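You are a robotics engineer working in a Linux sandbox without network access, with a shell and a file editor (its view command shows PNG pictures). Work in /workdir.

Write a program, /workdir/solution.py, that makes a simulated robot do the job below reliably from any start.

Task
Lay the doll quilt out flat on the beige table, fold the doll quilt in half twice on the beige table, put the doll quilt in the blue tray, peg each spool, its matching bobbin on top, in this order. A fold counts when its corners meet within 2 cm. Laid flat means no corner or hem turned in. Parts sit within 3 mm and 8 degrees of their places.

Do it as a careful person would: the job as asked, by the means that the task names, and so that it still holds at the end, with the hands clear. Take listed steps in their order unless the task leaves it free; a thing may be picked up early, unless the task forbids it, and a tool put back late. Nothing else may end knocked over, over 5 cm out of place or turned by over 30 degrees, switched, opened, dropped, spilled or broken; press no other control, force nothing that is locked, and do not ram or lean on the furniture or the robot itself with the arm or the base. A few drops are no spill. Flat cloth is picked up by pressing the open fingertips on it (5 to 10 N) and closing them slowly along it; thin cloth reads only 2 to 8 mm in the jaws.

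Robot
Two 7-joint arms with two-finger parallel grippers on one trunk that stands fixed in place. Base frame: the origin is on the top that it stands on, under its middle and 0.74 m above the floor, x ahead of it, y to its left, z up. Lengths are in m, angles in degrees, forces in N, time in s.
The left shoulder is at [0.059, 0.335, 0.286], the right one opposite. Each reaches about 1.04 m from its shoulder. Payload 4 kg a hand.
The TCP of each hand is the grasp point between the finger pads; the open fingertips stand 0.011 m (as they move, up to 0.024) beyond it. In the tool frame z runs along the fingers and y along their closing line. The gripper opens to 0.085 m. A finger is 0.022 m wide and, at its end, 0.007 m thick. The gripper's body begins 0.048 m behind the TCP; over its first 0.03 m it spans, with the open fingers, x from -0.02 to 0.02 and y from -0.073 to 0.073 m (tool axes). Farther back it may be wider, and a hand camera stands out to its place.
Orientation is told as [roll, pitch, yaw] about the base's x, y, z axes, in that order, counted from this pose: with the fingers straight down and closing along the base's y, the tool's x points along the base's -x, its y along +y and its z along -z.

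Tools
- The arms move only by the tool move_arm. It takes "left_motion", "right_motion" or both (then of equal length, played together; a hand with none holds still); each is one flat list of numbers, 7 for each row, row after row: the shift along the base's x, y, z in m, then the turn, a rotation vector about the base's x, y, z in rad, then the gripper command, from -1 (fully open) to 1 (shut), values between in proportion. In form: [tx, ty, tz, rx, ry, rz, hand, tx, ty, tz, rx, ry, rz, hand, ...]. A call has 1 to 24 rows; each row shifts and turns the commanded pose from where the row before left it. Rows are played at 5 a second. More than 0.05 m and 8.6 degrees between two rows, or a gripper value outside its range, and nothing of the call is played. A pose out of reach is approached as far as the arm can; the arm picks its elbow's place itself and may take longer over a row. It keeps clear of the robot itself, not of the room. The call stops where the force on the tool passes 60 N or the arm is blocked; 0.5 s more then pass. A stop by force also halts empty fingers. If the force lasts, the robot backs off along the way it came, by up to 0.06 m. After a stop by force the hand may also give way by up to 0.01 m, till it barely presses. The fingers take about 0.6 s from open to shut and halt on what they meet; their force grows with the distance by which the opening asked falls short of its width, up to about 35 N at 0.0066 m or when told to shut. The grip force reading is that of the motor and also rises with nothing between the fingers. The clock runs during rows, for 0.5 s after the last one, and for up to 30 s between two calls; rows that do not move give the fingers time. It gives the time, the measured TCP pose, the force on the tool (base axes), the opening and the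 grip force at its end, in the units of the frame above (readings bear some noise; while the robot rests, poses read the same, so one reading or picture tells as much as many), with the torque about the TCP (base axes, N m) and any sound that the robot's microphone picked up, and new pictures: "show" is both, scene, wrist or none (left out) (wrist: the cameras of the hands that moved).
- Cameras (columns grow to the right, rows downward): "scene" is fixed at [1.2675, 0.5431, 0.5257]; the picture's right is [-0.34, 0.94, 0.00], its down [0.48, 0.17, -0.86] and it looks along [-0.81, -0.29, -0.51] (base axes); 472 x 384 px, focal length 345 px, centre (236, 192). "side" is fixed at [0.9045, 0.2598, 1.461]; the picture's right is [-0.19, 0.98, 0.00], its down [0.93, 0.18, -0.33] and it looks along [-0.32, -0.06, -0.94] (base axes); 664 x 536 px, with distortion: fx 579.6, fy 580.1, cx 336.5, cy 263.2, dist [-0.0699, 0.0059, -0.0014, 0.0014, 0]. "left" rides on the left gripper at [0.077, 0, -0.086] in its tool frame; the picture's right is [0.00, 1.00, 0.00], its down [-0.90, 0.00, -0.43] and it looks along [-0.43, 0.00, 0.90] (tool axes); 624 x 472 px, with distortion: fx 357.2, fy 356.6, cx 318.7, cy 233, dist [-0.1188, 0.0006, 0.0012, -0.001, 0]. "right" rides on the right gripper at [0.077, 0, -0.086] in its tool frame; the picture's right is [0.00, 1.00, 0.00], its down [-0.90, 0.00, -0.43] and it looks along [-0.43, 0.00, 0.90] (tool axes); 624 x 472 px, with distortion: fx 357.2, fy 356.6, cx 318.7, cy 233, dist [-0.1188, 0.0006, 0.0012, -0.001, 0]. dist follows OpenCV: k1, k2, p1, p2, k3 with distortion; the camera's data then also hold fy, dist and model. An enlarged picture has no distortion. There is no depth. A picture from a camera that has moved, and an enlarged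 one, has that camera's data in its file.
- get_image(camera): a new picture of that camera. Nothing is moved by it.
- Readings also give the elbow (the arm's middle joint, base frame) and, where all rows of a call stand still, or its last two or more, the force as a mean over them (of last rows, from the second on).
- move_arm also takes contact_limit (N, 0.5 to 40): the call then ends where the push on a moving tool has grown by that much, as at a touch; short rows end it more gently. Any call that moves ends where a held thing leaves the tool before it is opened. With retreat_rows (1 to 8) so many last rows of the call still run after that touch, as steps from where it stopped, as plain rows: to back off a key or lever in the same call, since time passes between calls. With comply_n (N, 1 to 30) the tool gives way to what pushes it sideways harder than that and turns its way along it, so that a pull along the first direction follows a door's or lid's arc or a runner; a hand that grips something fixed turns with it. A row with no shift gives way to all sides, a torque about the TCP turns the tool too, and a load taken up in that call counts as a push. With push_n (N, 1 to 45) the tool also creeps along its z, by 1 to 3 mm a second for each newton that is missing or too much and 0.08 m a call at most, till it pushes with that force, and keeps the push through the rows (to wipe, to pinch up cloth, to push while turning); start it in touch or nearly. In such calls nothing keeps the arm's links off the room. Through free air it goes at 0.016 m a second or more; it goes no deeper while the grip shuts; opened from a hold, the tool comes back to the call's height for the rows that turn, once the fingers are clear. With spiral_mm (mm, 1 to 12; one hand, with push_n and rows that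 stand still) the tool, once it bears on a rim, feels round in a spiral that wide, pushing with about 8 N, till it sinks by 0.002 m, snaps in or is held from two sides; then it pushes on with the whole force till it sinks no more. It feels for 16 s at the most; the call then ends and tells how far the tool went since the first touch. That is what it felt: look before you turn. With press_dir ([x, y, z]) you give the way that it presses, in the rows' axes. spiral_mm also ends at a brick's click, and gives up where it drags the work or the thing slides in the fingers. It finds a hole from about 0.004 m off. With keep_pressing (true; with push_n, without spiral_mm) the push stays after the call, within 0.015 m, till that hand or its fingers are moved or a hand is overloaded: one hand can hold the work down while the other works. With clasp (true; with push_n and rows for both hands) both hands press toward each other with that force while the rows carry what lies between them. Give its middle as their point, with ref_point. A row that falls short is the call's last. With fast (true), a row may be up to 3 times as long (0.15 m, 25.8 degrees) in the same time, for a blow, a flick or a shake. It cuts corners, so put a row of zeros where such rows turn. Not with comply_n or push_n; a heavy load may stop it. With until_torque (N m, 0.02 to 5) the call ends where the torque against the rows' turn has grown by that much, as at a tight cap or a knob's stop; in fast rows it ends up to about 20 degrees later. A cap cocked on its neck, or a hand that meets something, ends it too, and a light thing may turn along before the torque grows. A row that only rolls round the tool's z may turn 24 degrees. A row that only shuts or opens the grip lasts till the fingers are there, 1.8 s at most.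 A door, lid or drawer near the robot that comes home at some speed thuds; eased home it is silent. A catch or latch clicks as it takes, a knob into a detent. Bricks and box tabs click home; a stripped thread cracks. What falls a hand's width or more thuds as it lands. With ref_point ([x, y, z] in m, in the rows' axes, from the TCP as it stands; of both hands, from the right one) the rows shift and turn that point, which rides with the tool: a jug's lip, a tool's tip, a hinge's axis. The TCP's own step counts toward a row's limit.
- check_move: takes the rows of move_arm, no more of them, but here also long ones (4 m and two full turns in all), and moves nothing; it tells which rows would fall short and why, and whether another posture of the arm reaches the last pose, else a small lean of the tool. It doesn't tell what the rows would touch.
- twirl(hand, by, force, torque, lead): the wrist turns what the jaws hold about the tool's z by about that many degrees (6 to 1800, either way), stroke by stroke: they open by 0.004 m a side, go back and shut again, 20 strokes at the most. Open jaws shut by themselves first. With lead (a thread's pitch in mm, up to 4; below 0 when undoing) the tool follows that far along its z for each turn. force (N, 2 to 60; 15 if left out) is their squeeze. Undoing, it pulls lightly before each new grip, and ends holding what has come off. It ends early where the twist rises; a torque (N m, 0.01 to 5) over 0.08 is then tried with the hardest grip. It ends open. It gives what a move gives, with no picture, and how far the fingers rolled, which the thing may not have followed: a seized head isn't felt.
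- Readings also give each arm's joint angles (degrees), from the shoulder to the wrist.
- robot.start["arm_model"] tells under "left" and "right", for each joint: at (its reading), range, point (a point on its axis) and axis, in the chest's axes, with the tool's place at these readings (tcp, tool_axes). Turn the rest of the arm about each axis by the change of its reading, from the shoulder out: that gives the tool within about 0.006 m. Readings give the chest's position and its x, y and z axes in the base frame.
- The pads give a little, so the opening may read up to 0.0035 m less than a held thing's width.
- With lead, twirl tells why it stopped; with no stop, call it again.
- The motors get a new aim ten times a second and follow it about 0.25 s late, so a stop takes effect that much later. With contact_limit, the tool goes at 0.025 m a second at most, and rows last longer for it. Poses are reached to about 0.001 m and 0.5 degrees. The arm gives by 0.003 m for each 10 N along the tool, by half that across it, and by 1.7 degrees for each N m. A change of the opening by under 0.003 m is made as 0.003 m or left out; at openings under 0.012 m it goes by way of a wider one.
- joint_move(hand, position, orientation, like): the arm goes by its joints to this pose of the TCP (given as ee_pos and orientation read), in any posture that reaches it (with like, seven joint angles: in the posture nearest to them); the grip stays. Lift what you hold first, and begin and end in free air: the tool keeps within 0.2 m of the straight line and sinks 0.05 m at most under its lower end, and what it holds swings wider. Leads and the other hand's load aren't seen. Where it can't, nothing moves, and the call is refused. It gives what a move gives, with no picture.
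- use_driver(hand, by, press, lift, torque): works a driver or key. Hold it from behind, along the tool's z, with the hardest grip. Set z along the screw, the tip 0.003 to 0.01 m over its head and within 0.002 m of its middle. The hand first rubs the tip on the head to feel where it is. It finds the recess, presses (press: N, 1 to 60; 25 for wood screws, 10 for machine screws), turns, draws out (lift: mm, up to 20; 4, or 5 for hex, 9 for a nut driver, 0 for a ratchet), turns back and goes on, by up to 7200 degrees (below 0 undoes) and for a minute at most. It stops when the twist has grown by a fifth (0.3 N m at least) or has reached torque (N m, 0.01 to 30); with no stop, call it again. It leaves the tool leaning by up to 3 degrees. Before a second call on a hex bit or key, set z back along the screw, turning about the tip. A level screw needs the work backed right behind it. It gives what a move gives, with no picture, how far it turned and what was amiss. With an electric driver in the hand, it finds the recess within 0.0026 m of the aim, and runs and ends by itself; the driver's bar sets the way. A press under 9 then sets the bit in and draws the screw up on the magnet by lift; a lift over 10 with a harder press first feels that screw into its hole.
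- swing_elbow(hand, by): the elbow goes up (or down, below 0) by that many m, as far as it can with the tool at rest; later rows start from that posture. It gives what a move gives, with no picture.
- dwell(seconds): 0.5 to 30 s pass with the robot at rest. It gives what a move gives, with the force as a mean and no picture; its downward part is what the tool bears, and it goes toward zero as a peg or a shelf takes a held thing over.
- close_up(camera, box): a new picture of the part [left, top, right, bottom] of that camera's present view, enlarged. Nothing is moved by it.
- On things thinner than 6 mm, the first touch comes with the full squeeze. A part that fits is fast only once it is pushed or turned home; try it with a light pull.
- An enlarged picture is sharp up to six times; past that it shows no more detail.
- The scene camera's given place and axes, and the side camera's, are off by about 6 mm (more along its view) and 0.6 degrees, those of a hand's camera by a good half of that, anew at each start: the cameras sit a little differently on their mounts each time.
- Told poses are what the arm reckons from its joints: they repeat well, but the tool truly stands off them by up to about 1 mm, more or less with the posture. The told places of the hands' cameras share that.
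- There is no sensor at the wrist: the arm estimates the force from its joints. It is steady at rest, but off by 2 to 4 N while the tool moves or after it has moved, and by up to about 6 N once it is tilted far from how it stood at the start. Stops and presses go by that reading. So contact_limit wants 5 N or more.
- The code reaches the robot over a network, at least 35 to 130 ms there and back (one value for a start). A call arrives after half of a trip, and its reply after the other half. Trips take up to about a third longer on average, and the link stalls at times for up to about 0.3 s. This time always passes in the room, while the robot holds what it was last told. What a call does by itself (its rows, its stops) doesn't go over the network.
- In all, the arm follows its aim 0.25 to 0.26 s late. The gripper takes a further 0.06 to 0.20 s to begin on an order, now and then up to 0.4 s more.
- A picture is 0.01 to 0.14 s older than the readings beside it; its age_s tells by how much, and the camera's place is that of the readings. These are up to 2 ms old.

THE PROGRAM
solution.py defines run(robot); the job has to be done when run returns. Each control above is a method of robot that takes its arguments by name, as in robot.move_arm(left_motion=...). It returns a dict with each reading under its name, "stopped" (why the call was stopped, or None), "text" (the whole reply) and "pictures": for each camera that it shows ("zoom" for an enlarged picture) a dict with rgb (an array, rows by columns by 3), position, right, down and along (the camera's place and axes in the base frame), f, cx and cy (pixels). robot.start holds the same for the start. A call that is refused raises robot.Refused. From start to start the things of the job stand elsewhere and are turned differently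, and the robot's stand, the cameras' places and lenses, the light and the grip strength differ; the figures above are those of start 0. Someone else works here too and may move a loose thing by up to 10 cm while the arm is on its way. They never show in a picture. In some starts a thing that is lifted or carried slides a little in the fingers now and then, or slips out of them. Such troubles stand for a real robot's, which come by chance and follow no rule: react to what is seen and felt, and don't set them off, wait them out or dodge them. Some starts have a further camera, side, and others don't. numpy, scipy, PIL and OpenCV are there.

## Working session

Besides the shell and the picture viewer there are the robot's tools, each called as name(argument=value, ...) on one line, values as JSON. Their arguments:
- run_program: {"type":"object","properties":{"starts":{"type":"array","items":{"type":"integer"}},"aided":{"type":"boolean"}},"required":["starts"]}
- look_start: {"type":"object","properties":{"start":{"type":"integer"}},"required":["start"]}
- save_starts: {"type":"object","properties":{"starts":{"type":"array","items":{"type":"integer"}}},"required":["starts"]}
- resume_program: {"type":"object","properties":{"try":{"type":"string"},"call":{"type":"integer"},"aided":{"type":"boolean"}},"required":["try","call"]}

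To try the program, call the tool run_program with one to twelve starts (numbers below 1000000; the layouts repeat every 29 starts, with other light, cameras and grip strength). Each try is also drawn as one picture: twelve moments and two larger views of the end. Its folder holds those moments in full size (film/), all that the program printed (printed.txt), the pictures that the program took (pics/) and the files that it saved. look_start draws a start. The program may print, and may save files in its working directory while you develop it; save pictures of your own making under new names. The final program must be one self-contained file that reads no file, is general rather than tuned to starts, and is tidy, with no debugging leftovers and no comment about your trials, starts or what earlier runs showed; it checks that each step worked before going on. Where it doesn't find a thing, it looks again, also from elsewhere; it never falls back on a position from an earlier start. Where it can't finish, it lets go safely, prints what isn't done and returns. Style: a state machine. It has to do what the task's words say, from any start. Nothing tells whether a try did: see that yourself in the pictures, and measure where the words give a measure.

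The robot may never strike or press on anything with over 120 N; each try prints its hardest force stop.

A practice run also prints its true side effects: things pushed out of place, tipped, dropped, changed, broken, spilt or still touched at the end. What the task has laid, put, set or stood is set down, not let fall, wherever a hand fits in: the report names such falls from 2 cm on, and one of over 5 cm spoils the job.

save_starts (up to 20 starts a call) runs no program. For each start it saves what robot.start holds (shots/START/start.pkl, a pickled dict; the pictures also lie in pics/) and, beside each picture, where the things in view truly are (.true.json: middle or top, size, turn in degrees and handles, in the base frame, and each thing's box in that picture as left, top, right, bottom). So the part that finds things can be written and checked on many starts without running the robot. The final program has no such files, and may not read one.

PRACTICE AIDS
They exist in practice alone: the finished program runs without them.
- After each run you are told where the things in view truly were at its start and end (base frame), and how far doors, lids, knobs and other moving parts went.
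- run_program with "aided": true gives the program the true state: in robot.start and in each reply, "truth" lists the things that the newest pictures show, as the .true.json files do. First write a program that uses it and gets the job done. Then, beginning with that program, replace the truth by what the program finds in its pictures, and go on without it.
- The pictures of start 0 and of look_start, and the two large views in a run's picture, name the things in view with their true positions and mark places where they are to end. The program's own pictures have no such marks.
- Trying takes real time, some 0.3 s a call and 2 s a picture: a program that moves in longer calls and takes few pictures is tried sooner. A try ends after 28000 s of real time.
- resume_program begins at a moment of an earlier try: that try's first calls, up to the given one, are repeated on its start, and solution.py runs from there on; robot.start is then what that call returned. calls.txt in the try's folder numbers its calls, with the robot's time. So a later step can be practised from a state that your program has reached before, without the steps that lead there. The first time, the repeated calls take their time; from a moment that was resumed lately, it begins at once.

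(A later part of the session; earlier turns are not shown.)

```bash
cd /workdir && cat src/b_vision.py src/c_things.py
```

```text
# ---------------------------------------------------------------------------- cameras

def sample(image, xy):
    """Reads an image between its pixels, at an array of (column, row) pairs."""
    flat = np.asarray(xy, np.float32).reshape(-1, 2)
    padded = np.resize(flat, (-(-len(flat) // 1024), 1024, 2))
    values = cv2.remap(image, padded, None, cv2.INTER_LINEAR, borderMode=cv2.BORDER_REPLICATE)
    return values.reshape(-1, *image.shape[2:])[:len(flat)].reshape(np.shape(xy)[:-1] + image.shape[2:])


def hsv(rgb):
    """Hue in degrees, saturation, and brightness as a share of the table's."""
    h, s, v = cv2.cvtColor(np.asarray(rgb, np.float32).reshape(-1, 1, 3), cv2.COLOR_RGB2HSV).T
    return tuple(c.reshape(np.shape(rgb)[:-1]) for c in (h, s, v / TABLE_RGB[0]))


def chroma(rgb):
    return rgb / np.maximum(rgb.sum(-1, keepdims=True), 1.0)


def disc(radius):
    return cv2.getStructuringElement(cv2.MORPH_ELLIPSE, (2 * int(radius) + 1,) * 2)


def morph(mask, operation, radius):
    return cv2.morphologyEx(mask.astype(np.uint8), operation, disc(max(radius, 1))) > 0


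@dataclass
class Plan:
    """A picture redrawn as seen from straight above, true to scale at one height."""
    points: np.ndarray
    rgb: np.ndarray
    seen: np.ndarray
    step: float

    def xy(self, pixels):
        return self.points[0, 0, :2] + np.asarray(pixels, float) * self.step

    def pixel(self, xy):
        return (np.asarray(xy)[..., :2] - self.points[0, 0, :2]) / self.step


class View:
    """A hand camera's picture, with its colours balanced on the table's."""

    def __init__(self, picture, tcp, tool, gap, mount, cast):
        self.picture, self.tcp, self.tool, self.gap, self.mount = picture, tcp, tool, gap, mount
        self.axes = np.array([picture[k] for k in ("right", "down", "along")], float)
        self.focal = np.array([picture["f"], picture.get("fy", picture["f"])])
        self.middle = np.array([picture["cx"], picture["cy"]])
        self.rgb = picture["rgb"].astype(np.float32)
        self.cast = self.table_colour(cast)
        self.rgb *= (TABLE_RGB / self.cast).astype(np.float32)

    @property
    def origin(self):
        return np.array(self.picture["position"]) + self.tool @ self.mount

    def bearings(self, points):
        local = (points - self.origin) @ self.axes.T
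        return local[..., :2] / np.maximum(local[..., 2:], 1e-3)

    def pixels(self, points):
        n = np.clip(self.bearings(points), -1.3, 1.3)
        k1, k2, p1, p2, k3 = self.picture.get("dist", [0.0] * 5)
        x, y, r2 = n[..., 0], n[..., 1], (n**2).sum(-1)
        radial = 1 + r2 * (k1 + r2 * (k2 + r2 * k3))
        bent = np.stack([x * radial + 2 * p1 * x * y + p2 * (r2 + 2 * x * x),
                         y * radial + 2 * p2 * x * y + p1 * (r2 + 2 * y * y)], -1)
        return bent * self.focal + self.middle

    def colours(self, points):
        return sample(self.rgb, self.pixels(points))

    def sees(self, points):
        """Which points lie in the picture and aren't behind the camera's own fingers."""
        corners = np.array(np.meshgrid([-1, 1], [-1, 1], [-1, 1])).reshape(3, -1).T
        hidden = np.zeros((600, 600), np.uint8)
        for middle, half in hand_boxes(self.gap)[:7]:
            outline = self.bearings(self.tcp + (middle + corners * (half + 0.0015)) @ self.tool.T)
            cv2.fillConvexPoly(hidden, cv2.convexHull((outline * 200 + 300).astype(np.int32)), 255)
        n, px = self.bearings(points), self.pixels(points)
        inside = ((px > 1) & (px < np.array(self.rgb.shape[1::-1]) - 2) & (abs(n) < 1.2)).all(-1)
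        return inside & (sample(hidden, np.clip(n, -1.4, 1.4) * 200 + 300) == 0)

    def table_colour(self, cast):
        """The table's colour in this picture; cast is what it was in the camera's last one."""
        ground = self.grid(self.origin[:2], 1.2 * self.origin[2], 0.0, self.origin[2] / 40)
        colours = self.colours(ground[self.sees(ground) & on_table(ground, 0.01)])
        if cast is None:
            cast = np.median(colours, 0)
        for tolerance in (0.03, 0.015):
            alike = colours[np.linalg.norm(chroma(colours) - chroma(cast), axis=-1) < tolerance]
            if len(alike) > 150:
                cast = np.median(alike, 0)
        return cast

    @staticmethod
    def grid(centre, half, z, step):
        ticks = np.arange(-half, half + step / 2, step)
        x, y = np.meshgrid(centre[0] + ticks, centre[1] + ticks)
        return np.stack([x, y, np.full_like(x, z)], -1)

    def plan(self, centre, half, z, step):
        points = self.grid(centre, half, z, step)
        return Plan(points, self.colours(points), self.sees(points), step)

    def overview(self, z):
        """A coarse plan of about all that the picture shows."""
        return self.plan(self.slide(self.origin + self.axes[2], z), 0.85 * self.origin[2], z, 0.002)

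    def slide(self, point, z):
        """Where the line of sight through a point meets another height."""
        ray = point - self.origin
        return self.origin + ray * (z - self.origin[2]) / ray[2]


def fit_mount(view):
    """How far the camera sits from its told place, found from the outline of the open fingers."""
    edge, outward = [], []
    for side in (-1, 1):
        corners = view.tcp + (FINGER_OUTLINE * [1, side, 1]) @ view.tool.T
        for a, b in zip(corners, corners[1:]):
            edge += [a + (b - a) * t for t in np.linspace(0.2, 0.8, 10)]
            outward += [side * across(unit(view.pixels(b) - view.pixels(a)))] * 10
    edge, outward = np.array(edge), np.array(outward)
    light = cv2.GaussianBlur(view.rgb.max(2), (0, 0), 0.8)

    def contrast(shifts_mm, width):
        pixels = view.pixels(edge - (0.001 * shifts_mm @ view.tool.T)[..., None, :])
        step = sample(light, pixels + outward * width) - sample(light, pixels - outward * width)
        return np.sqrt(np.maximum(step, 0) + 5).mean(-1)

    shifts = np.array(np.meshgrid(*[np.arange(-14, 14.1, 0.7)] * 3)).reshape(3, -1).T
    best = shifts[contrast(shifts, 1.5).argmax()]
    fine = best + shifts[abs(shifts).max(1) < 7.1] / 6
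    return view.mount + 0.001 * fine[contrast(fine, 0.7).argmax()]


def triangulate(sightings):
    """The point nearest to the lines of sight (view, point), and by how much they miss it."""
    flats = [np.eye(3) - np.outer(*[unit(p - view.origin)] * 2) for view, p in sightings]
    point = np.linalg.solve(sum(flats), sum(f @ p for f, (_, p) in zip(flats, sightings)))
    return point, max(norm(f @ (point - p)) for f, (_, p) in zip(flats, sightings))


def fit_rect(plan, mask, size, least):
    """The rectangle of this size that best covers the mask.

    None if the mask fills under least of it, or if much of it lies outside the picture.
    """
    if (mask & plan.seen).sum() * plan.step**2 < least * size[0] * size[1]:
        return None
    reach = int(np.hypot(*size) / 2 / plan.step) + 4
    solid = cv2.blur((mask & plan.seen).astype(np.float32), (reach, reach), borderType=cv2.BORDER_CONSTANT)
    window = tuple(slice(max(i - 2 * reach, 0), i + 2 * reach) for i in np.unravel_index(solid.argmax(), solid.shape))
    plan, mask = Plan(plan.points[window], plan.rgb[window], plan.seen[window], plan.step), mask[window]
    weight = np.where(plan.seen, np.where(mask, 1.0, -0.5), 0.0).astype(np.float32)
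    offsets = View.grid((0, 0), reach * plan.step, 0, plan.step)

    def best_at(angle):
        depth = Rect(np.zeros(2), angle, size).distance(offsets) / plan.step
        kernel = (1.5 * np.clip(0.5 - depth, 0, 1) - 0.5 * np.clip(3.5 - depth, 0, 1)).astype(np.float32)
        fit = cv2.filter2D(weight, -1, kernel, borderType=cv2.BORDER_CONSTANT)
        _, score, _, pixel = cv2.minMaxLoc(fit)
        return score, angle, pixel

    _, angle, _ = max(map(best_at, range(0, 180, 6)))
    _, angle, pixel = max(map(best_at, np.arange(angle - 4, angle + 5)))
    rect = Rect(plan.xy(pixel), float(angle), size)
    seen = plan.seen & (rect.distance(plan.points) < 0)
    cells = size[0] * size[1] / plan.step**2
    return rect if (mask & seen).sum() > least * cells and seen.sum() > 0.85 * cells else None


class Eyes:
    """Takes pictures with the hand cameras; the first few of each also calibrate it."""

    def __init__(self, arms):
        self.arms = arms
        self.mounts = {h: [] for h in HANDS}
        self.cast = {}
        self.last = None

    def look(self, hand):
        picture = self.arms.robot.get_image(camera=hand)["pictures"][hand]
        view = View(picture, self.arms.pos(hand), self.arms.axes(hand), self.arms.gap(hand),
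                    np.zeros(3), self.cast.get(hand))
        self.cast[hand] = view.cast
        if len(self.mounts[hand]) < 5 and view.gap > FULL_GAP - 0.001:
            self.mounts[hand].append(fit_mount(view))
            log('mount', hand, self.mounts[hand][-1].round(4))  #DBG
        if self.mounts[hand]:
            view.mount = np.median(self.mounts[hand], 0)
        keep(view, hand)  #DBG
        self.last = view
        return view

    def look_down(self, hand, xy, height, yaw=None):
        """Takes a picture of a spot, with open fingers, from as nearly straight above as the arm can."""
        for yaw in [yaw] * (yaw is not None) + [easy_yaw(hand, xy)]:
            for slant in sorted(range(-20, 31, 2), key=abs):
                tilt = leaning(yaw, CAMERA_PITCH + slant)
                camera = at(xy + height * np.tan(np.radians(slant)) * along(yaw), height)
                p = camera - tool_axes(yaw, tilt) @ CAMERA_IN_TOOL
                if in_reach(hand, p, yaw, tilt):
                    self.arms.travel(hand, p, yaw, tilt, height=min(p[2], 0.15), gap=FULL_GAP)
                    return self.look(hand)
        raise Mishap("the camera can't be brought over the spot")


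# ---------------------------------------------------------------------------- rigid things

TRAY_SIZE, TRAY_RIM = (0.245, 0.245), 0.04
BOARD_SIZE, BOARD_TOP = (0.19, 0.11), 0.008
STAND_SIZE, STAND_TOP = (0.14, 0.07), 0.021
PEG_OFFSET, PEG_TOP, PEG_CHAMFER = 0.034, 0.083, 0.002
RADIUS = {"spool": 0.0139, "bobbin": 0.0099}
HEIGHT = {"spool": 0.044, "bobbin": 0.012}
HOLE_RADIUS = 0.0034
HUE = {"teal": 178.0, "orange": 22.0}


@dataclass
class Part:
    """A spool or bobbin. top is the middle of its upper face, or of its ridge if it is askew."""
    kind: str
    colour: str
    top: np.ndarray
    lies_along: float = None

    @property
    def upright(self):
        return self.lies_along is None

    def body(self):
        """Points on its surface."""
        ring = np.array([along(a) for a in range(0, 360, 30)]) * RADIUS[self.kind]
        if not self.upright and self.kind == "spool":
            ring = Rect(np.zeros(2), self.lies_along, (HEIGHT["spool"], 2 * RADIUS["spool"])).grid(0.007)
        return np.array([at(self.top[:2] + r, z) for r in ring for z in np.arange(self.top[2], 0, -0.006)])


def thread_masks(rgb):
    h, s, v = hsv(rgb)
    return {"teal": (abs(h - HUE["teal"]) < 17) & (s > 0.42) & (v > 0.15),
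            "orange": (abs(h - HUE["orange"]) < 8) & (s > 0.68) & (v > 0.35)}


def tray_blue(rgb):
    h, s, _ = hsv(rgb)
    return (abs(h - 200) < 12) & (s > 0.2)


def find_tray(view):
    plan = view.overview(TRAY_RIM)
    blue = morph(tray_blue(plan.rgb) & plan.seen, cv2.MORPH_OPEN, 1)
    labels, count = ndimage.label(morph(blue, cv2.MORPH_CLOSE, 2))
    if not count:
        return None
    blue = ndimage.binary_fill_holes(labels == 1 + np.bincount(labels.ravel())[1:].argmax())
    return fit_rect(plan, blue, TRAY_SIZE, 0.45)


def find_stand(view):
    plan = view.overview(STAND_TOP)
    h, s, v = hsv(plan.rgb)
    return fit_rect(plan, (abs(h - 21) < 10) & (s > 0.3) & (s < 0.7) & (v < 0.85), STAND_SIZE, 0.55)


def find_board(view):
    plan = view.overview(BOARD_TOP)
    h, s, v = hsv(plan.rgb)
    felt = ((abs(h - 215) < 50) | (s < 0.06)) & (s < 0.3) & (v < 0.85) & on_table(plan.points)
    return fit_rect(plan, felt, BOARD_SIZE, 0.6)


def peg_places(stand):
    return [stand.centre + side * PEG_OFFSET * along(stand.angle) for side in (-1, 1)]


def find_peg_tip(view, near):
    """The bright tip of a bare peg, seen against the brown stand."""
    plan = view.plan(near, 0.012, PEG_TOP - PEG_CHAMFER, 0.0002)
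    blue = cv2.GaussianBlur(plan.rgb[..., 2], (0, 0), 1.5)
    labels, count = ndimage.label(blue > np.median(blue) + 32)
    for label in range(1, count + 1):
        rows, columns = np.nonzero(labels == label)
        middle, radius = cv2.minEnclosingCircle(np.c_[columns, rows].astype(np.float32))
        if 0.0018 < radius * plan.step < 0.0034 and len(rows) > 1.8 * radius**2:
            return plan.xy(middle)
    return None


def fit_face(view, guess, radii, spread, rise=0.0):
    """Fits level, concentric circles to the edges in the picture.

    Their middle is sought within spread of the guess, and within rise of its height. Gives the
    middle and the share of the outer circle along which there is an edge.
    """
    rays = np.array([at(along(a), 0) for a in range(0, 360, 10)])
    width = max(0.0004, norm(guess - view.origin) / view.focal[0])
    inner, outer = (np.concatenate([rays * (r + side * width) for r in radii]) for side in (-1, 1))

    def edges(middles):
        a, b = (view.colours(middles[..., None, :] + ring) for ring in (inner, outer))
        return np.linalg.norm(a - b, axis=-1) / (a.max(-1) + b.max(-1) + 30)

    for step, half, up in ((0.0006, spread, rise), (0.00015, 0.00075, min(rise, 0.0015))):
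        heights = guess[2] + np.linspace(-up, up, 2 * int(up / step / 3) + 1)
        middles = np.concatenate([View.grid(view.slide(guess, z), half, z, step).reshape(-1, 3) for z in heights])
        guess = middles[np.sqrt(edges(middles)).mean(-1).argmax()]
    return guess, float((edges(guess)[:len(rays)] > 0.07).mean())


def spool_colour(view, top):
    """The thread's colour, or None where the spool's side doesn't show."""
    facing = heading(view.origin - top)
    side = np.array([top + at(0.0125 * along(facing + a), -depth)
                     for a in range(-40, 41, 20) for depth in np.arange(0.012, 0.04, 0.003)])
    shares = {name: (mask & view.sees(side)).mean() for name, mask in thread_masks(view.colours(side)).items()}
    name = max(shares, key=shares.get)
    return name if shares[name] > 0.2 else None


def find_upright(view, kind, near, half, z):
    """Parts of one kind whose upper face, a plain disc with a dark hole, is at about height z."""
    plan = view.plan(near, half, z, 0.001 if half > 0.05 else 0.0005)
    light = plan.rgb.max(2) + 10
    dark = 1 - (cv2.GaussianBlur(light, (0, 0), 0.0016 / plan.step) / cv2.GaussianBlur(light, (0, 0), 0.0045 / plan.step))
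    spots = (dark > 0.1) & (dark == cv2.dilate(dark, disc(0.005 / plan.step))) & plan.seen
    ring = np.array([at(along(a), 0) * r * RADIUS[kind] for a in range(0, 360, 20) for r in (0.6, 0.7)])
    parts = []
    for spot in plan.points[spots & on_table(plan.points, -0.02)]:
        face = view.colours(spot + ring)
        usual = np.median(face, 0)
        h, s, v = hsv(usual)
        colour = next((name for name, hue in HUE.items() if abs(wrap(h - hue)) < 14), None)
        fits = (s < 0.17 and v > 0.85) if kind == "spool" else (colour and s > 0.17 and v > 0.4)
        if not fits or np.percentile(np.linalg.norm(face - usual, axis=1), 85) > 0.13 * norm(usual):
            continue
        top, share = fit_face(view, spot, (RADIUS[kind], HOLE_RADIUS), 0.0012, 0.012)
        top = view.slide(top, z)
        if share > 0.7:
            parts.append(Part(kind, spool_colour(view, top) if kind == "spool" else colour, top))
    return parts


def find_askew(view, near, half, upright):
    """Patches of thread colour that no upright part accounts for: parts that lie or lean."""
    plan = view.plan(near, half, 0.014, 0.001)
    parts = []
    for colour, mask in thread_masks(plan.rgb).items():
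        mask = morph(morph(mask & plan.seen, cv2.MORPH_CLOSE, 2), cv2.MORPH_OPEN, 3)
        labels, count = ndimage.label(ndimage.binary_fill_holes(mask & on_table(plan.points, -0.02)))
        for label in range(1, count + 1):
            points = plan.points[labels == label]
            middle, size, angle = cv2.minAreaRect(points[:, :2].astype(np.float32) * 1000)
            middle, length, width = np.array(middle) / 1000, max(size) / 1000, min(size) / 1000
            angle += 90 * (size[1] > size[0])
            shadows = [view.slide(p.top - [0, 0, drop * HEIGHT[p.kind]], 0.014)[:2]
                       for p in upright for drop in (0, 0.5, 1)]
            if (any(norm(middle - s) < 0.016 for s in shadows) or len(points) * 1e-6 < 0.65 * length * width
                    or not view.sees(View.grid(middle, 0.03, 0.014, 0.03)).all()):
                continue
            if 0.031 < length < 0.046 and 0.021 < width < 0.032:
                parts.append(Part("spool", colour, at(middle, 2 * RADIUS["spool"]), angle))
            elif 0.016 < length < 0.029 and 0.009 < width < 0.024:
                parts.append(Part("bobbin", colour, at(middle, 0.018), angle + 90))
    return parts


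def find_parts(view, near, half):
    upright = [part for kind in RADIUS for part in find_upright(view, kind, near, half, HEIGHT[kind] + BOARD_TOP / 2)]
    return upright + find_askew(view, near, half, upright)
```

```bash
cd /workdir && cat src/d_quilt.py src/e_scene.py src/h_job.py
```

```text
# ---------------------------------------------------------------------------- the quilt's shape

QUILT_SIDE, QUILT_TOP = 0.335, 0.003
OUTLINE_STEP = 0.002


@dataclass
class Edge:
    """A nearly straight stretch of the outline, running counterclockwise, and the share of it that is hem."""
    points: np.ndarray
    hem: float

    @property
    def length(self):
        return norm(self.points[-1] - self.points[0])

    @property
    def inward(self):
        return across(unit(self.points[-1] - self.points[0]))

    @property
    def depths(self):
        """How far inside the straight line between its ends each of its points lies."""
        return (self.points - self.points[0]) @ self.inward

    def spots(self, first, last):
        """Its points so far from its first end and so far from its last."""
        walked = (self.points - self.points[0]) @ -across(self.inward)
        return [self.points[abs(walked - distance).argmin()] for distance in (first, self.length - last)]


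class Quilt:
    """The quilt as seen from above: its outline, which parts of that are hem, and its long edges."""

    def __init__(self, plan, mask, binding):
        self.plan, self.mask, self.binding = plan, mask, binding
        self.area = mask.sum() * plan.step**2
        self.share = self.area / QUILT_SIDE**2
        self.centre = plan.points[mask][:, :2].mean(0)
        contours, _ = cv2.findContours(mask.astype(np.uint8), cv2.RETR_EXTERNAL, cv2.CHAIN_APPROX_NONE)
        rim = ndimage.gaussian_filter1d(plan.xy(max(contours, key=len)[::-1, 0]), 1.5, axis=0, mode="wrap")
        walked = np.r_[0, np.cumsum(np.linalg.norm(np.diff(rim, axis=0), axis=1))]
        self.outline = np.stack([np.interp(np.arange(0, walked[-1], OUTLINE_STEP), walked, c) for c in rim.T], 1)
        ahead, behind = (self.direction(*span) for span in ((0, 8), (-8, 0)))
        self.turn = np.degrees(np.angle(ahead / behind))
        inward = self.direction(-3, 3) * 1j
        self.inward = np.c_[inward.real, inward.imag]
        self.hidden = self.outline[~self.probe(plan.seen, -0.007)]
        bound = np.sum([self.probe(binding, depth) for depth in np.arange(0.001, 0.0075, 0.001)], 0) > 1
        self.is_hem = ndimage.median_filter(bound & self.probe(plan.seen, -0.007), 7, mode="wrap")
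        self.edges = self.straight_edges()

    def direction(self, start, end):
        """The outline's direction between two offsets from each of its points, as complex numbers."""
        chord = (np.roll(self.outline, -end, 0) - np.roll(self.outline, -start, 0)) @ [1, 1j] + 1e-9
        return chord / abs(chord)

    def probe(self, mask, depth):
        return sample(mask.astype(np.float32), self.plan.pixel(self.outline + depth * self.inward)) > 0.5

    def inward_at(self, index):
        """The direction from a point of the outline toward the bulk of the cloth near it."""
        near = self.plan.points[self.mask][:, :2] - self.outline[index]
        return unit(near[np.linalg.norm(near, axis=1) < 0.045].mean(0))

    def covers(self, xy):
        return sample(self.mask.astype(np.float32), self.plan.pixel(xy)) > 0.5

    def middle_along(self, xy, direction):
        """How far along a direction the middle of the cloth lies from xy."""
        steps = np.arange(-0.12, 0.12, 0.001)
        covered = steps[self.covers(xy + steps[:, None] * direction)]
        return float(covered.mean()) if len(covered) else 0.0

    def straight_edges(self):
        """The long edges that run between the bends of its convex hull."""
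        count = len(self.outline)
        hull = cv2.approxPolyDP(cv2.convexHull(self.outline.astype(np.float32)), 0.006, True)[:, 0]
        bends = np.sort(cKDTree(self.outline).query(hull)[1])
        runs = [np.arange(first, first + (last - first) % count + 1) % count
                for step in (1, 2, 3) for first, last in zip(bends, np.roll(bends, -step))]
        edges = [Edge(self.outline[run], self.is_hem[run].mean()) for run in runs]
        return [edge for edge in edges if edge.length > 0.22 and edge.depths.min() > -0.018]

    @property
    def box(self):
        """The least rectangle round it, its first axis the one nearer to the table's length."""
        middle, size, angle = cv2.minAreaRect(self.outline.astype(np.float32) * 1000)
        turns = int(np.round((TABLE_YAW - angle) / 90))
        return Rect(np.array(middle) / 1000, angle + 90 * turns, tuple(np.roll(size, turns) / 1000))

    @property
    def flat(self):
        """Whether all four corners and hems lie out at their full length."""
        box = self.box
        corners = box.centre + np.array([[1, 1], [1, -1], [-1, 1], [-1, -1]]) * box.size / 2 @ box.axes
        return bool(min(box.size) > QUILT_SIDE - 0.01 and cKDTree(self.outline).query(corners)[0].max() < 0.014
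                    and self.is_hem.mean() > 0.96 and self.share > 0.955)

    def folded(self, times):
        """Whether it is a full rectangle of the size that so many even folds leave."""
        long, short = sorted(self.box.size, reverse=True)
        half = QUILT_SIDE / 2
        longest, shortest = (QUILT_SIDE + 0.014, half + 0.009) if times == 1 else (half + PAR.get('tol', 0.018), half + 0.009)
        return bool(longest - 0.03 < long < longest and half - 0.014 < short < shortest and self.area > 0.88 * long * short)

    def drift(self, view, xy):
        """How far the cloth round xy lies from where this plan has it, by a closer view.

        None if the view doesn't show the same cloth there.
        """
        close = view.plan(xy, 0.05, QUILT_TOP, 0.001)
        before = sample(self.plan.rgb, self.plan.pixel(View.grid(xy, 0.064, QUILT_TOP, 0.001)))
        before, now = (cv2.GaussianBlur(chroma(rgb), (0, 0), 1.5) for rgb in (before, close.rgb))
        seen = morph(close.seen, cv2.MORPH_ERODE, 3)
        misfit = cv2.matchTemplate(before, now, cv2.TM_SQDIFF, mask=seen.astype(np.uint8)) / max(seen.sum(), 1)
        misfit = cv2.resize(misfit, None, fx=5, fy=5, interpolation=cv2.INTER_CUBIC)
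        least, _, pixel, _ = cv2.minMaxLoc(misfit)
        drift = ((misfit.shape[0] - 1) / 2 - np.array(pixel)) * 0.0002
        log('drift', drift.round(4), round(least / now[seen].var(0).sum(), 2))  #DBG
        return drift if least < 0.45 * now[seen].var(0).sum() and abs(drift).max() < 0.013 else None

    def still_at(self, view, xy):
        """Whether a closer view has cloth and bare table round xy about where this plan has."""
        close = view.plan(xy, 0.05, QUILT_TOP, 0.002)
        return (cloth_like(close.rgb) == self.covers(close.points))[close.seen].mean() > 0.75


def cloth_like(rgb):
    return np.linalg.norm(chroma(rgb) - chroma(TABLE_RGB), axis=-1) > 0.03


def find_quilt(views, near, scene):
    """The quilt in a plan pieced together from these views, or None."""
    points = View.grid(near, 0.4, QUILT_TOP, 0.001)
    plan = Plan(points, np.zeros(points.shape, np.float32), np.zeros(points.shape[:2], bool), 0.001)
    other = np.zeros_like(plan.seen)
    for view in views:
        new = view.sees(points) & ~plan.seen
        plan.rgb[new] = view.colours(points[new])
        plan.seen |= new
        other[new] = scene.shows_things(view, points[new], plan.rgb[new])
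    rgb = cv2.GaussianBlur(plan.rgb, (0, 0), 1.0)
    h, s, _ = hsv(rgb)
    usable = morph(plan.seen, cv2.MORPH_ERODE, 2) & on_table(points, 0.004) & ~other
    binding = (abs(wrap(h + 13)) < 9.5) & (s > 0.38) & usable
    cloth = ndimage.binary_fill_holes(morph(cloth_like(rgb) & usable, cv2.MORPH_CLOSE, 2))
    labels, count = ndimage.label(morph(cloth, cv2.MORPH_OPEN, 2))
    votes = np.bincount(labels[binding], minlength=count + 2)[1:]
    if votes.max() < 150:
        return None
    return Quilt(plan, morph(labels == 1 + votes.argmax(), cv2.MORPH_ERODE, 2), binding)


# ---------------------------------------------------------------------------- the scene

class Scene:
    """Where things were last seen."""

    def __init__(self):
        self.tray = self.stand = self.board = self.quilt = None
        self.parts = {}
        self.pegged = {}
        self.seen_from = {}

    def note_furniture(self, view):
        """Takes over the places that a view shows, where things have moved or it shows them better."""
        for name, find in (("tray", find_tray), ("stand", find_stand), ("board", find_board)):
            old, new = getattr(self, name), find(view)
            if new is None:
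                continue
            distance = norm(view.origin - at(new.centre, 0.0))
            if old is not None:
                new.angle = old.angle + (new.angle - old.angle + 90) % 180 - 90
            if old is None or distance < self.seen_from[name] + 0.02 or norm(new.centre - old.centre) > 0.015:
                log(name, new.centre.round(4), new.angle, true_rect(dict(tray='blue tray', stand='peg stand', board='')[name]))  #DBG
                setattr(self, name, new)
                self.seen_from[name] = distance

    def shows_things(self, view, points, rgb):
        """Which of these points on the table have the stand, the board or the tray before them."""
        covered = np.zeros(len(points), bool)
        for rect, top in ((self.stand, STAND_TOP), (self.board, BOARD_TOP), (self.tray, TRAY_RIM)):
            if rect is not None:
                raised = view.origin + (points - view.origin) * (1 - top / view.origin[2])
                within = np.minimum(rect.distance(points), rect.distance(raised)) < 0.01
                if rect is self.tray:
                    within &= tray_blue(rgb) | (rect.distance(raised) > -0.012)
                covered |= within
        return covered

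    def obstacles(self, without=None, cloth=True):
        """Points on everything that a hand has to keep clear of."""
        points = [part.body() for key, part in self.parts.items() if key != without]
        if self.tray is not None:
            points.append([at(xy, z) for xy in self.tray.rim(0.006) for z in (TRAY_RIM, TRAY_RIM / 2)])
        if self.board is not None:
            rim = Rect(self.board.centre, self.board.angle, np.add(BOARD_SIZE, 0.012))
            points.append([at(xy, BOARD_TOP - 0.002) for xy in rim.grid(0.006)])
        if self.stand is not None:
            points.append([at(xy, STAND_TOP) for xy in self.stand.grid(0.006)])
            for index, xy in enumerate(peg_places(self.stand)):
                points.append([at(xy, z) for z in np.arange(PEG_TOP + 0.004, 0, -0.005)])
                if index in self.pegged.values():
                    points.append(Part("spool", None, at(xy, PEG_TOP - 0.006)).body())
        if cloth and self.quilt is not None:
            points.append([at(xy, 0.015) for xy in self.quilt.outline[::3]])
        return np.vstack([np.zeros((0, 3))] + [np.reshape(p, (-1, 3)) for p in points])

    def work_area(self):
        """A free square of the quilt's size on the table, as near as may be to where both hands reach best."""
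        best = (SHOULDER["left"][:2] + SHOULDER["right"][:2]) / 2 + 0.38 * U - 0.14 * V
        fixed = np.vstack([rect.rim(0.01) for rect in (self.tray, self.stand, self.board) if rect is not None])

        def cost(area):
            room = Rect(area.centre, area.angle, (QUILT_SIDE, QUILT_SIDE + 0.06)).distance(fixed).min()
            return norm(area.centre - best) + 0.003 * abs(area.angle - TABLE_YAW) - 2 * min(room, 0.035) - 6 * min(room, 0.01)

        return min((Rect(best + u * U + v * V, TABLE_YAW + turn, (QUILT_SIDE, QUILT_SIDE))
                    for u in np.arange(-0.06, 0.081, 0.005) for v in np.arange(-0.04, 0.161, 0.02)
                    for turn in (0, -10, 10, -20, 20)), key=cost)


# ---------------------------------------------------------------------------- the job

class State(Enum):
    SURVEY = "find everything on the table"
    CLEAR = "clear the work area"
    FLATTEN = "lay the quilt out flat"
    FOLD_ONCE = "fold the quilt in half"
    FOLD_TWICE = "fold the quilt in half again"
    STOW = "put the quilt in the tray"
    CHECK_TRAY = "see that the quilt lies folded in the tray"
    PEG = "peg the spools and bobbins"
    CHECK_PEGS = "see that the spools and bobbins sit on their pegs"
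    DONE = "nothing"


TRIES = {State.SURVEY: 12, State.CLEAR: 30, State.FLATTEN: 45, State.FOLD_ONCE: 14, State.FOLD_TWICE: 14,
         State.STOW: 14, State.CHECK_TRAY: 10, State.PEG: 30, State.CHECK_PEGS: 5}
PART_KEYS = [(colour, kind) for colour in ("orange", "teal") for kind in ("spool", "bobbin")]
SURVEY_SPOTS = [u * U + v * V for u, v in ((0.67, -0.27), (0.48, -0.22), (0.16, -0.2), (0.66, 0.08), (0.76, -0.36), (0.34, -0.1))]


class Job:
    """The state machine. Each state looks first, does one step and names the next state."""

    def __init__(self, robot):
        self.robot = robot
        self.arms = Arms(robot)
        self.eyes = Eyes(self.arms)
        self.scene = Scene()
        self.cloth = QuiltHandler(self.arms, self.eyes, self.scene)
        self.parts = PartHandler(self.arms, self.eyes, self.scene)
        self.moves = ''

    def run(self, state=State.SURVEY):
        tries = dict(TRIES)
        while state is not State.DONE and tries[state] > 0:
            tries[state] -= 1
            enter(state)  #DBG
            try:
                state = getattr(self, state.name.lower())()
            except (Mishap, self.robot.Refused) as mishap:
                print("%s: %s" % (state.value, mishap))
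                log('MISHAP', mishap)  #DBG
                self.recover()
        self.withdraw()
        if state is not State.DONE:
            states = list(State)
            print("Not done: " + "; ".join(s.value for s in states[states.index(state):-1]))

    def recover(self):
        """Puts down whatever the hands hold, so that the step can begin afresh."""
        for _ in range(3):
            try:
                if self.parts.hold:
                    self.parts.check_grip()
                    self.parts.set_down(self.parts.free_spot(self.arms.pos(PartHandler.HAND)))
                self.cloth.put_down()
                return
            except (Mishap, self.robot.Refused):
                continue
        self.parts.hold = None

    def withdraw(self):
        for hand in HANDS:
            with suppress(Mishap, self.robot.Refused):
                self.arms.park(hand)

    def missing_parts(self):
        return [key for key in PART_KEYS if key not in self.scene.parts and key not in self.scene.pegged]

    def search(self, spots, enough):
        """Looks down on spot after spot, noting what shows, till there is enough."""
        scene = self.scene
        self.arms.park("right")
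        for spot in spots:
            if enough():
                return
            view = self.eyes.look_down("left", spot, 0.44, TABLE_YAW + 180 if spot @ U > 0.4 else None)
            scene.note_furniture(view)
            quilt = find_quilt([view], spot, scene)
            if quilt is not None and (scene.quilt is None or not len(quilt.hidden)):
                scene.quilt = quilt
            for part in find_parts(view, spot, 0.3):
                key = part.colour, part.kind
                doubtful = not part.upright and (key in scene.parts or quilt is not None and quilt.covers(part.top))
                if part.colour and key not in scene.pegged and not doubtful and not (key in scene.parts and scene.parts[key].upright):
                    scene.parts[key] = part
                    log('part', part, true_top(key))  #DBG

    def survey(self):
        scene = self.scene
        self.search(SURVEY_SPOTS, lambda: scene.tray and scene.stand and scene.quilt and not self.missing_parts())
        return State.CLEAR if scene.tray and scene.stand else State.SURVEY

    def in_the_way(self):
        """The parts that the quilt could sweep away or come to lie on."""
        area, quilt = self.cloth.area, self.scene.quilt
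        swept = Rect(area.centre, area.angle, (QUILT_SIDE, 2 * QUILT_SIDE))
        keys = []
        for key, part in self.scene.parts.items():
            margin = 0.05 if part.kind == "spool" else 0.033
            beside = quilt is not None and np.linalg.norm(quilt.outline - part.top[:2], axis=1).min() < margin
            if beside or swept.distance(part.top) < margin:
                keys.append(key)
        return swept, keys

    def clear(self):
        self.cloth.area = self.scene.work_area()
        log('area', self.cloth.area.centre @ U, self.cloth.area.centre @ V, self.cloth.area.angle)  #DBG
        self.search(SURVEY_SPOTS, lambda: not self.missing_parts())
        swept, keys = self.in_the_way()
        if not keys:
            return State.FLATTEN
        self.parts.pick(keys[0])
        self.parts.set_down(self.parts.free_spot(SURVEY_SPOTS[3] + 0.2 * V + 0.1 * U, swept))
        return State.CLEAR

    def flatten(self):
        quilt = self.cloth.look()
        if quilt.flat and self.cloth.first_fold_pinches(quilt):
            return State.FOLD_ONCE
        self.cloth.area = self.scene.work_area()
        moves = self.moves
        since_drape = moves.rpartition("d")[2]
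        edges = [edge for edge in quilt.edges if edge.hem > 0.6 or since_drape.count("l") < 2]
        if quilt.share > 0.78 and not moves.endswith("sss") and (quilt.share > 0.9 or not moves.endswith("s")) and self.cloth.smooth(quilt):
            self.moves += "s"
        elif since_drape.count("l") < 5 and self.cloth.spread(quilt, edges):
            self.moves += "l"
        else:
            self.moves += "d"
            self.cloth.drape(quilt, skip=moves.count("d") // 2 % 3)
        return State.FLATTEN

    def seen_quilt(self):
        """The quilt as it lies now, looked at again unless it was left alone since the last look."""
        return self.scene.quilt if self.cloth.untouched else self.cloth.look()

    def fold_once(self):
        self.moves = ''
        quilt = self.seen_quilt()
        if not (quilt.flat and self.cloth.first_fold_pinches(quilt)):
            return State.FLATTEN
        self.cloth.fold_once(quilt)
        return State.FOLD_TWICE

    def fold_twice(self):
        quilt = self.cloth.look()
        return State.STOW if quilt.folded(1) and self.cloth.fold_twice(quilt) else State.FLATTEN

    def stow(self):
        quilt = self.cloth.look()
        if not quilt.folded(2):
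            return State.FLATTEN
        self.scene.note_furniture(self.eyes.look_down("right", self.scene.tray.centre + 0.07 * U, 0.42, TABLE_YAW + 180))
        return State.CHECK_TRAY if self.cloth.stow(quilt) else State.FLATTEN

    def check_tray(self):
        self.arms.park("right")
        view = self.eyes.look_down("left", self.scene.tray.centre + 0.04 * V, 0.4)
        self.scene.note_furniture(view)
        self.scene.quilt = find_quilt([view], self.scene.tray.centre, self.scene)
        show(self.scene.quilt)  #DBG
        return State.PEG

    def peg(self):
        scene, parts = self.scene, self.parts
        key = next((key for key in PART_KEYS if key not in scene.pegged), None)
        if key is None:
            return State.CHECK_PEGS
        self.search(SURVEY_SPOTS, lambda: key in scene.parts)
        if key not in scene.parts:
            raise Mishap("the %s %s doesn't show" % key)
        if not scene.parts[key].upright:
            parts.stand_up(key, parts.free_spot(self.cloth.area.centre))
            return State.PEG
        index = PART_KEYS.index(key) // 2
        parts.pick(key)
        if parts.hold.part.upright and parts.peg(index):
            scene.pegged[key] = index
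        else:
            parts.set_down(parts.free_spot(self.cloth.area.centre + 0.1 * U))
        return State.PEG

    def check_pegs(self):
        scene = self.scene
        view = self.eyes.look_down("left", scene.stand.centre + 0.09 * across(along(scene.stand.angle)), 0.27)
        return State.DONE


def run(robot):
    Job(robot).run()
```

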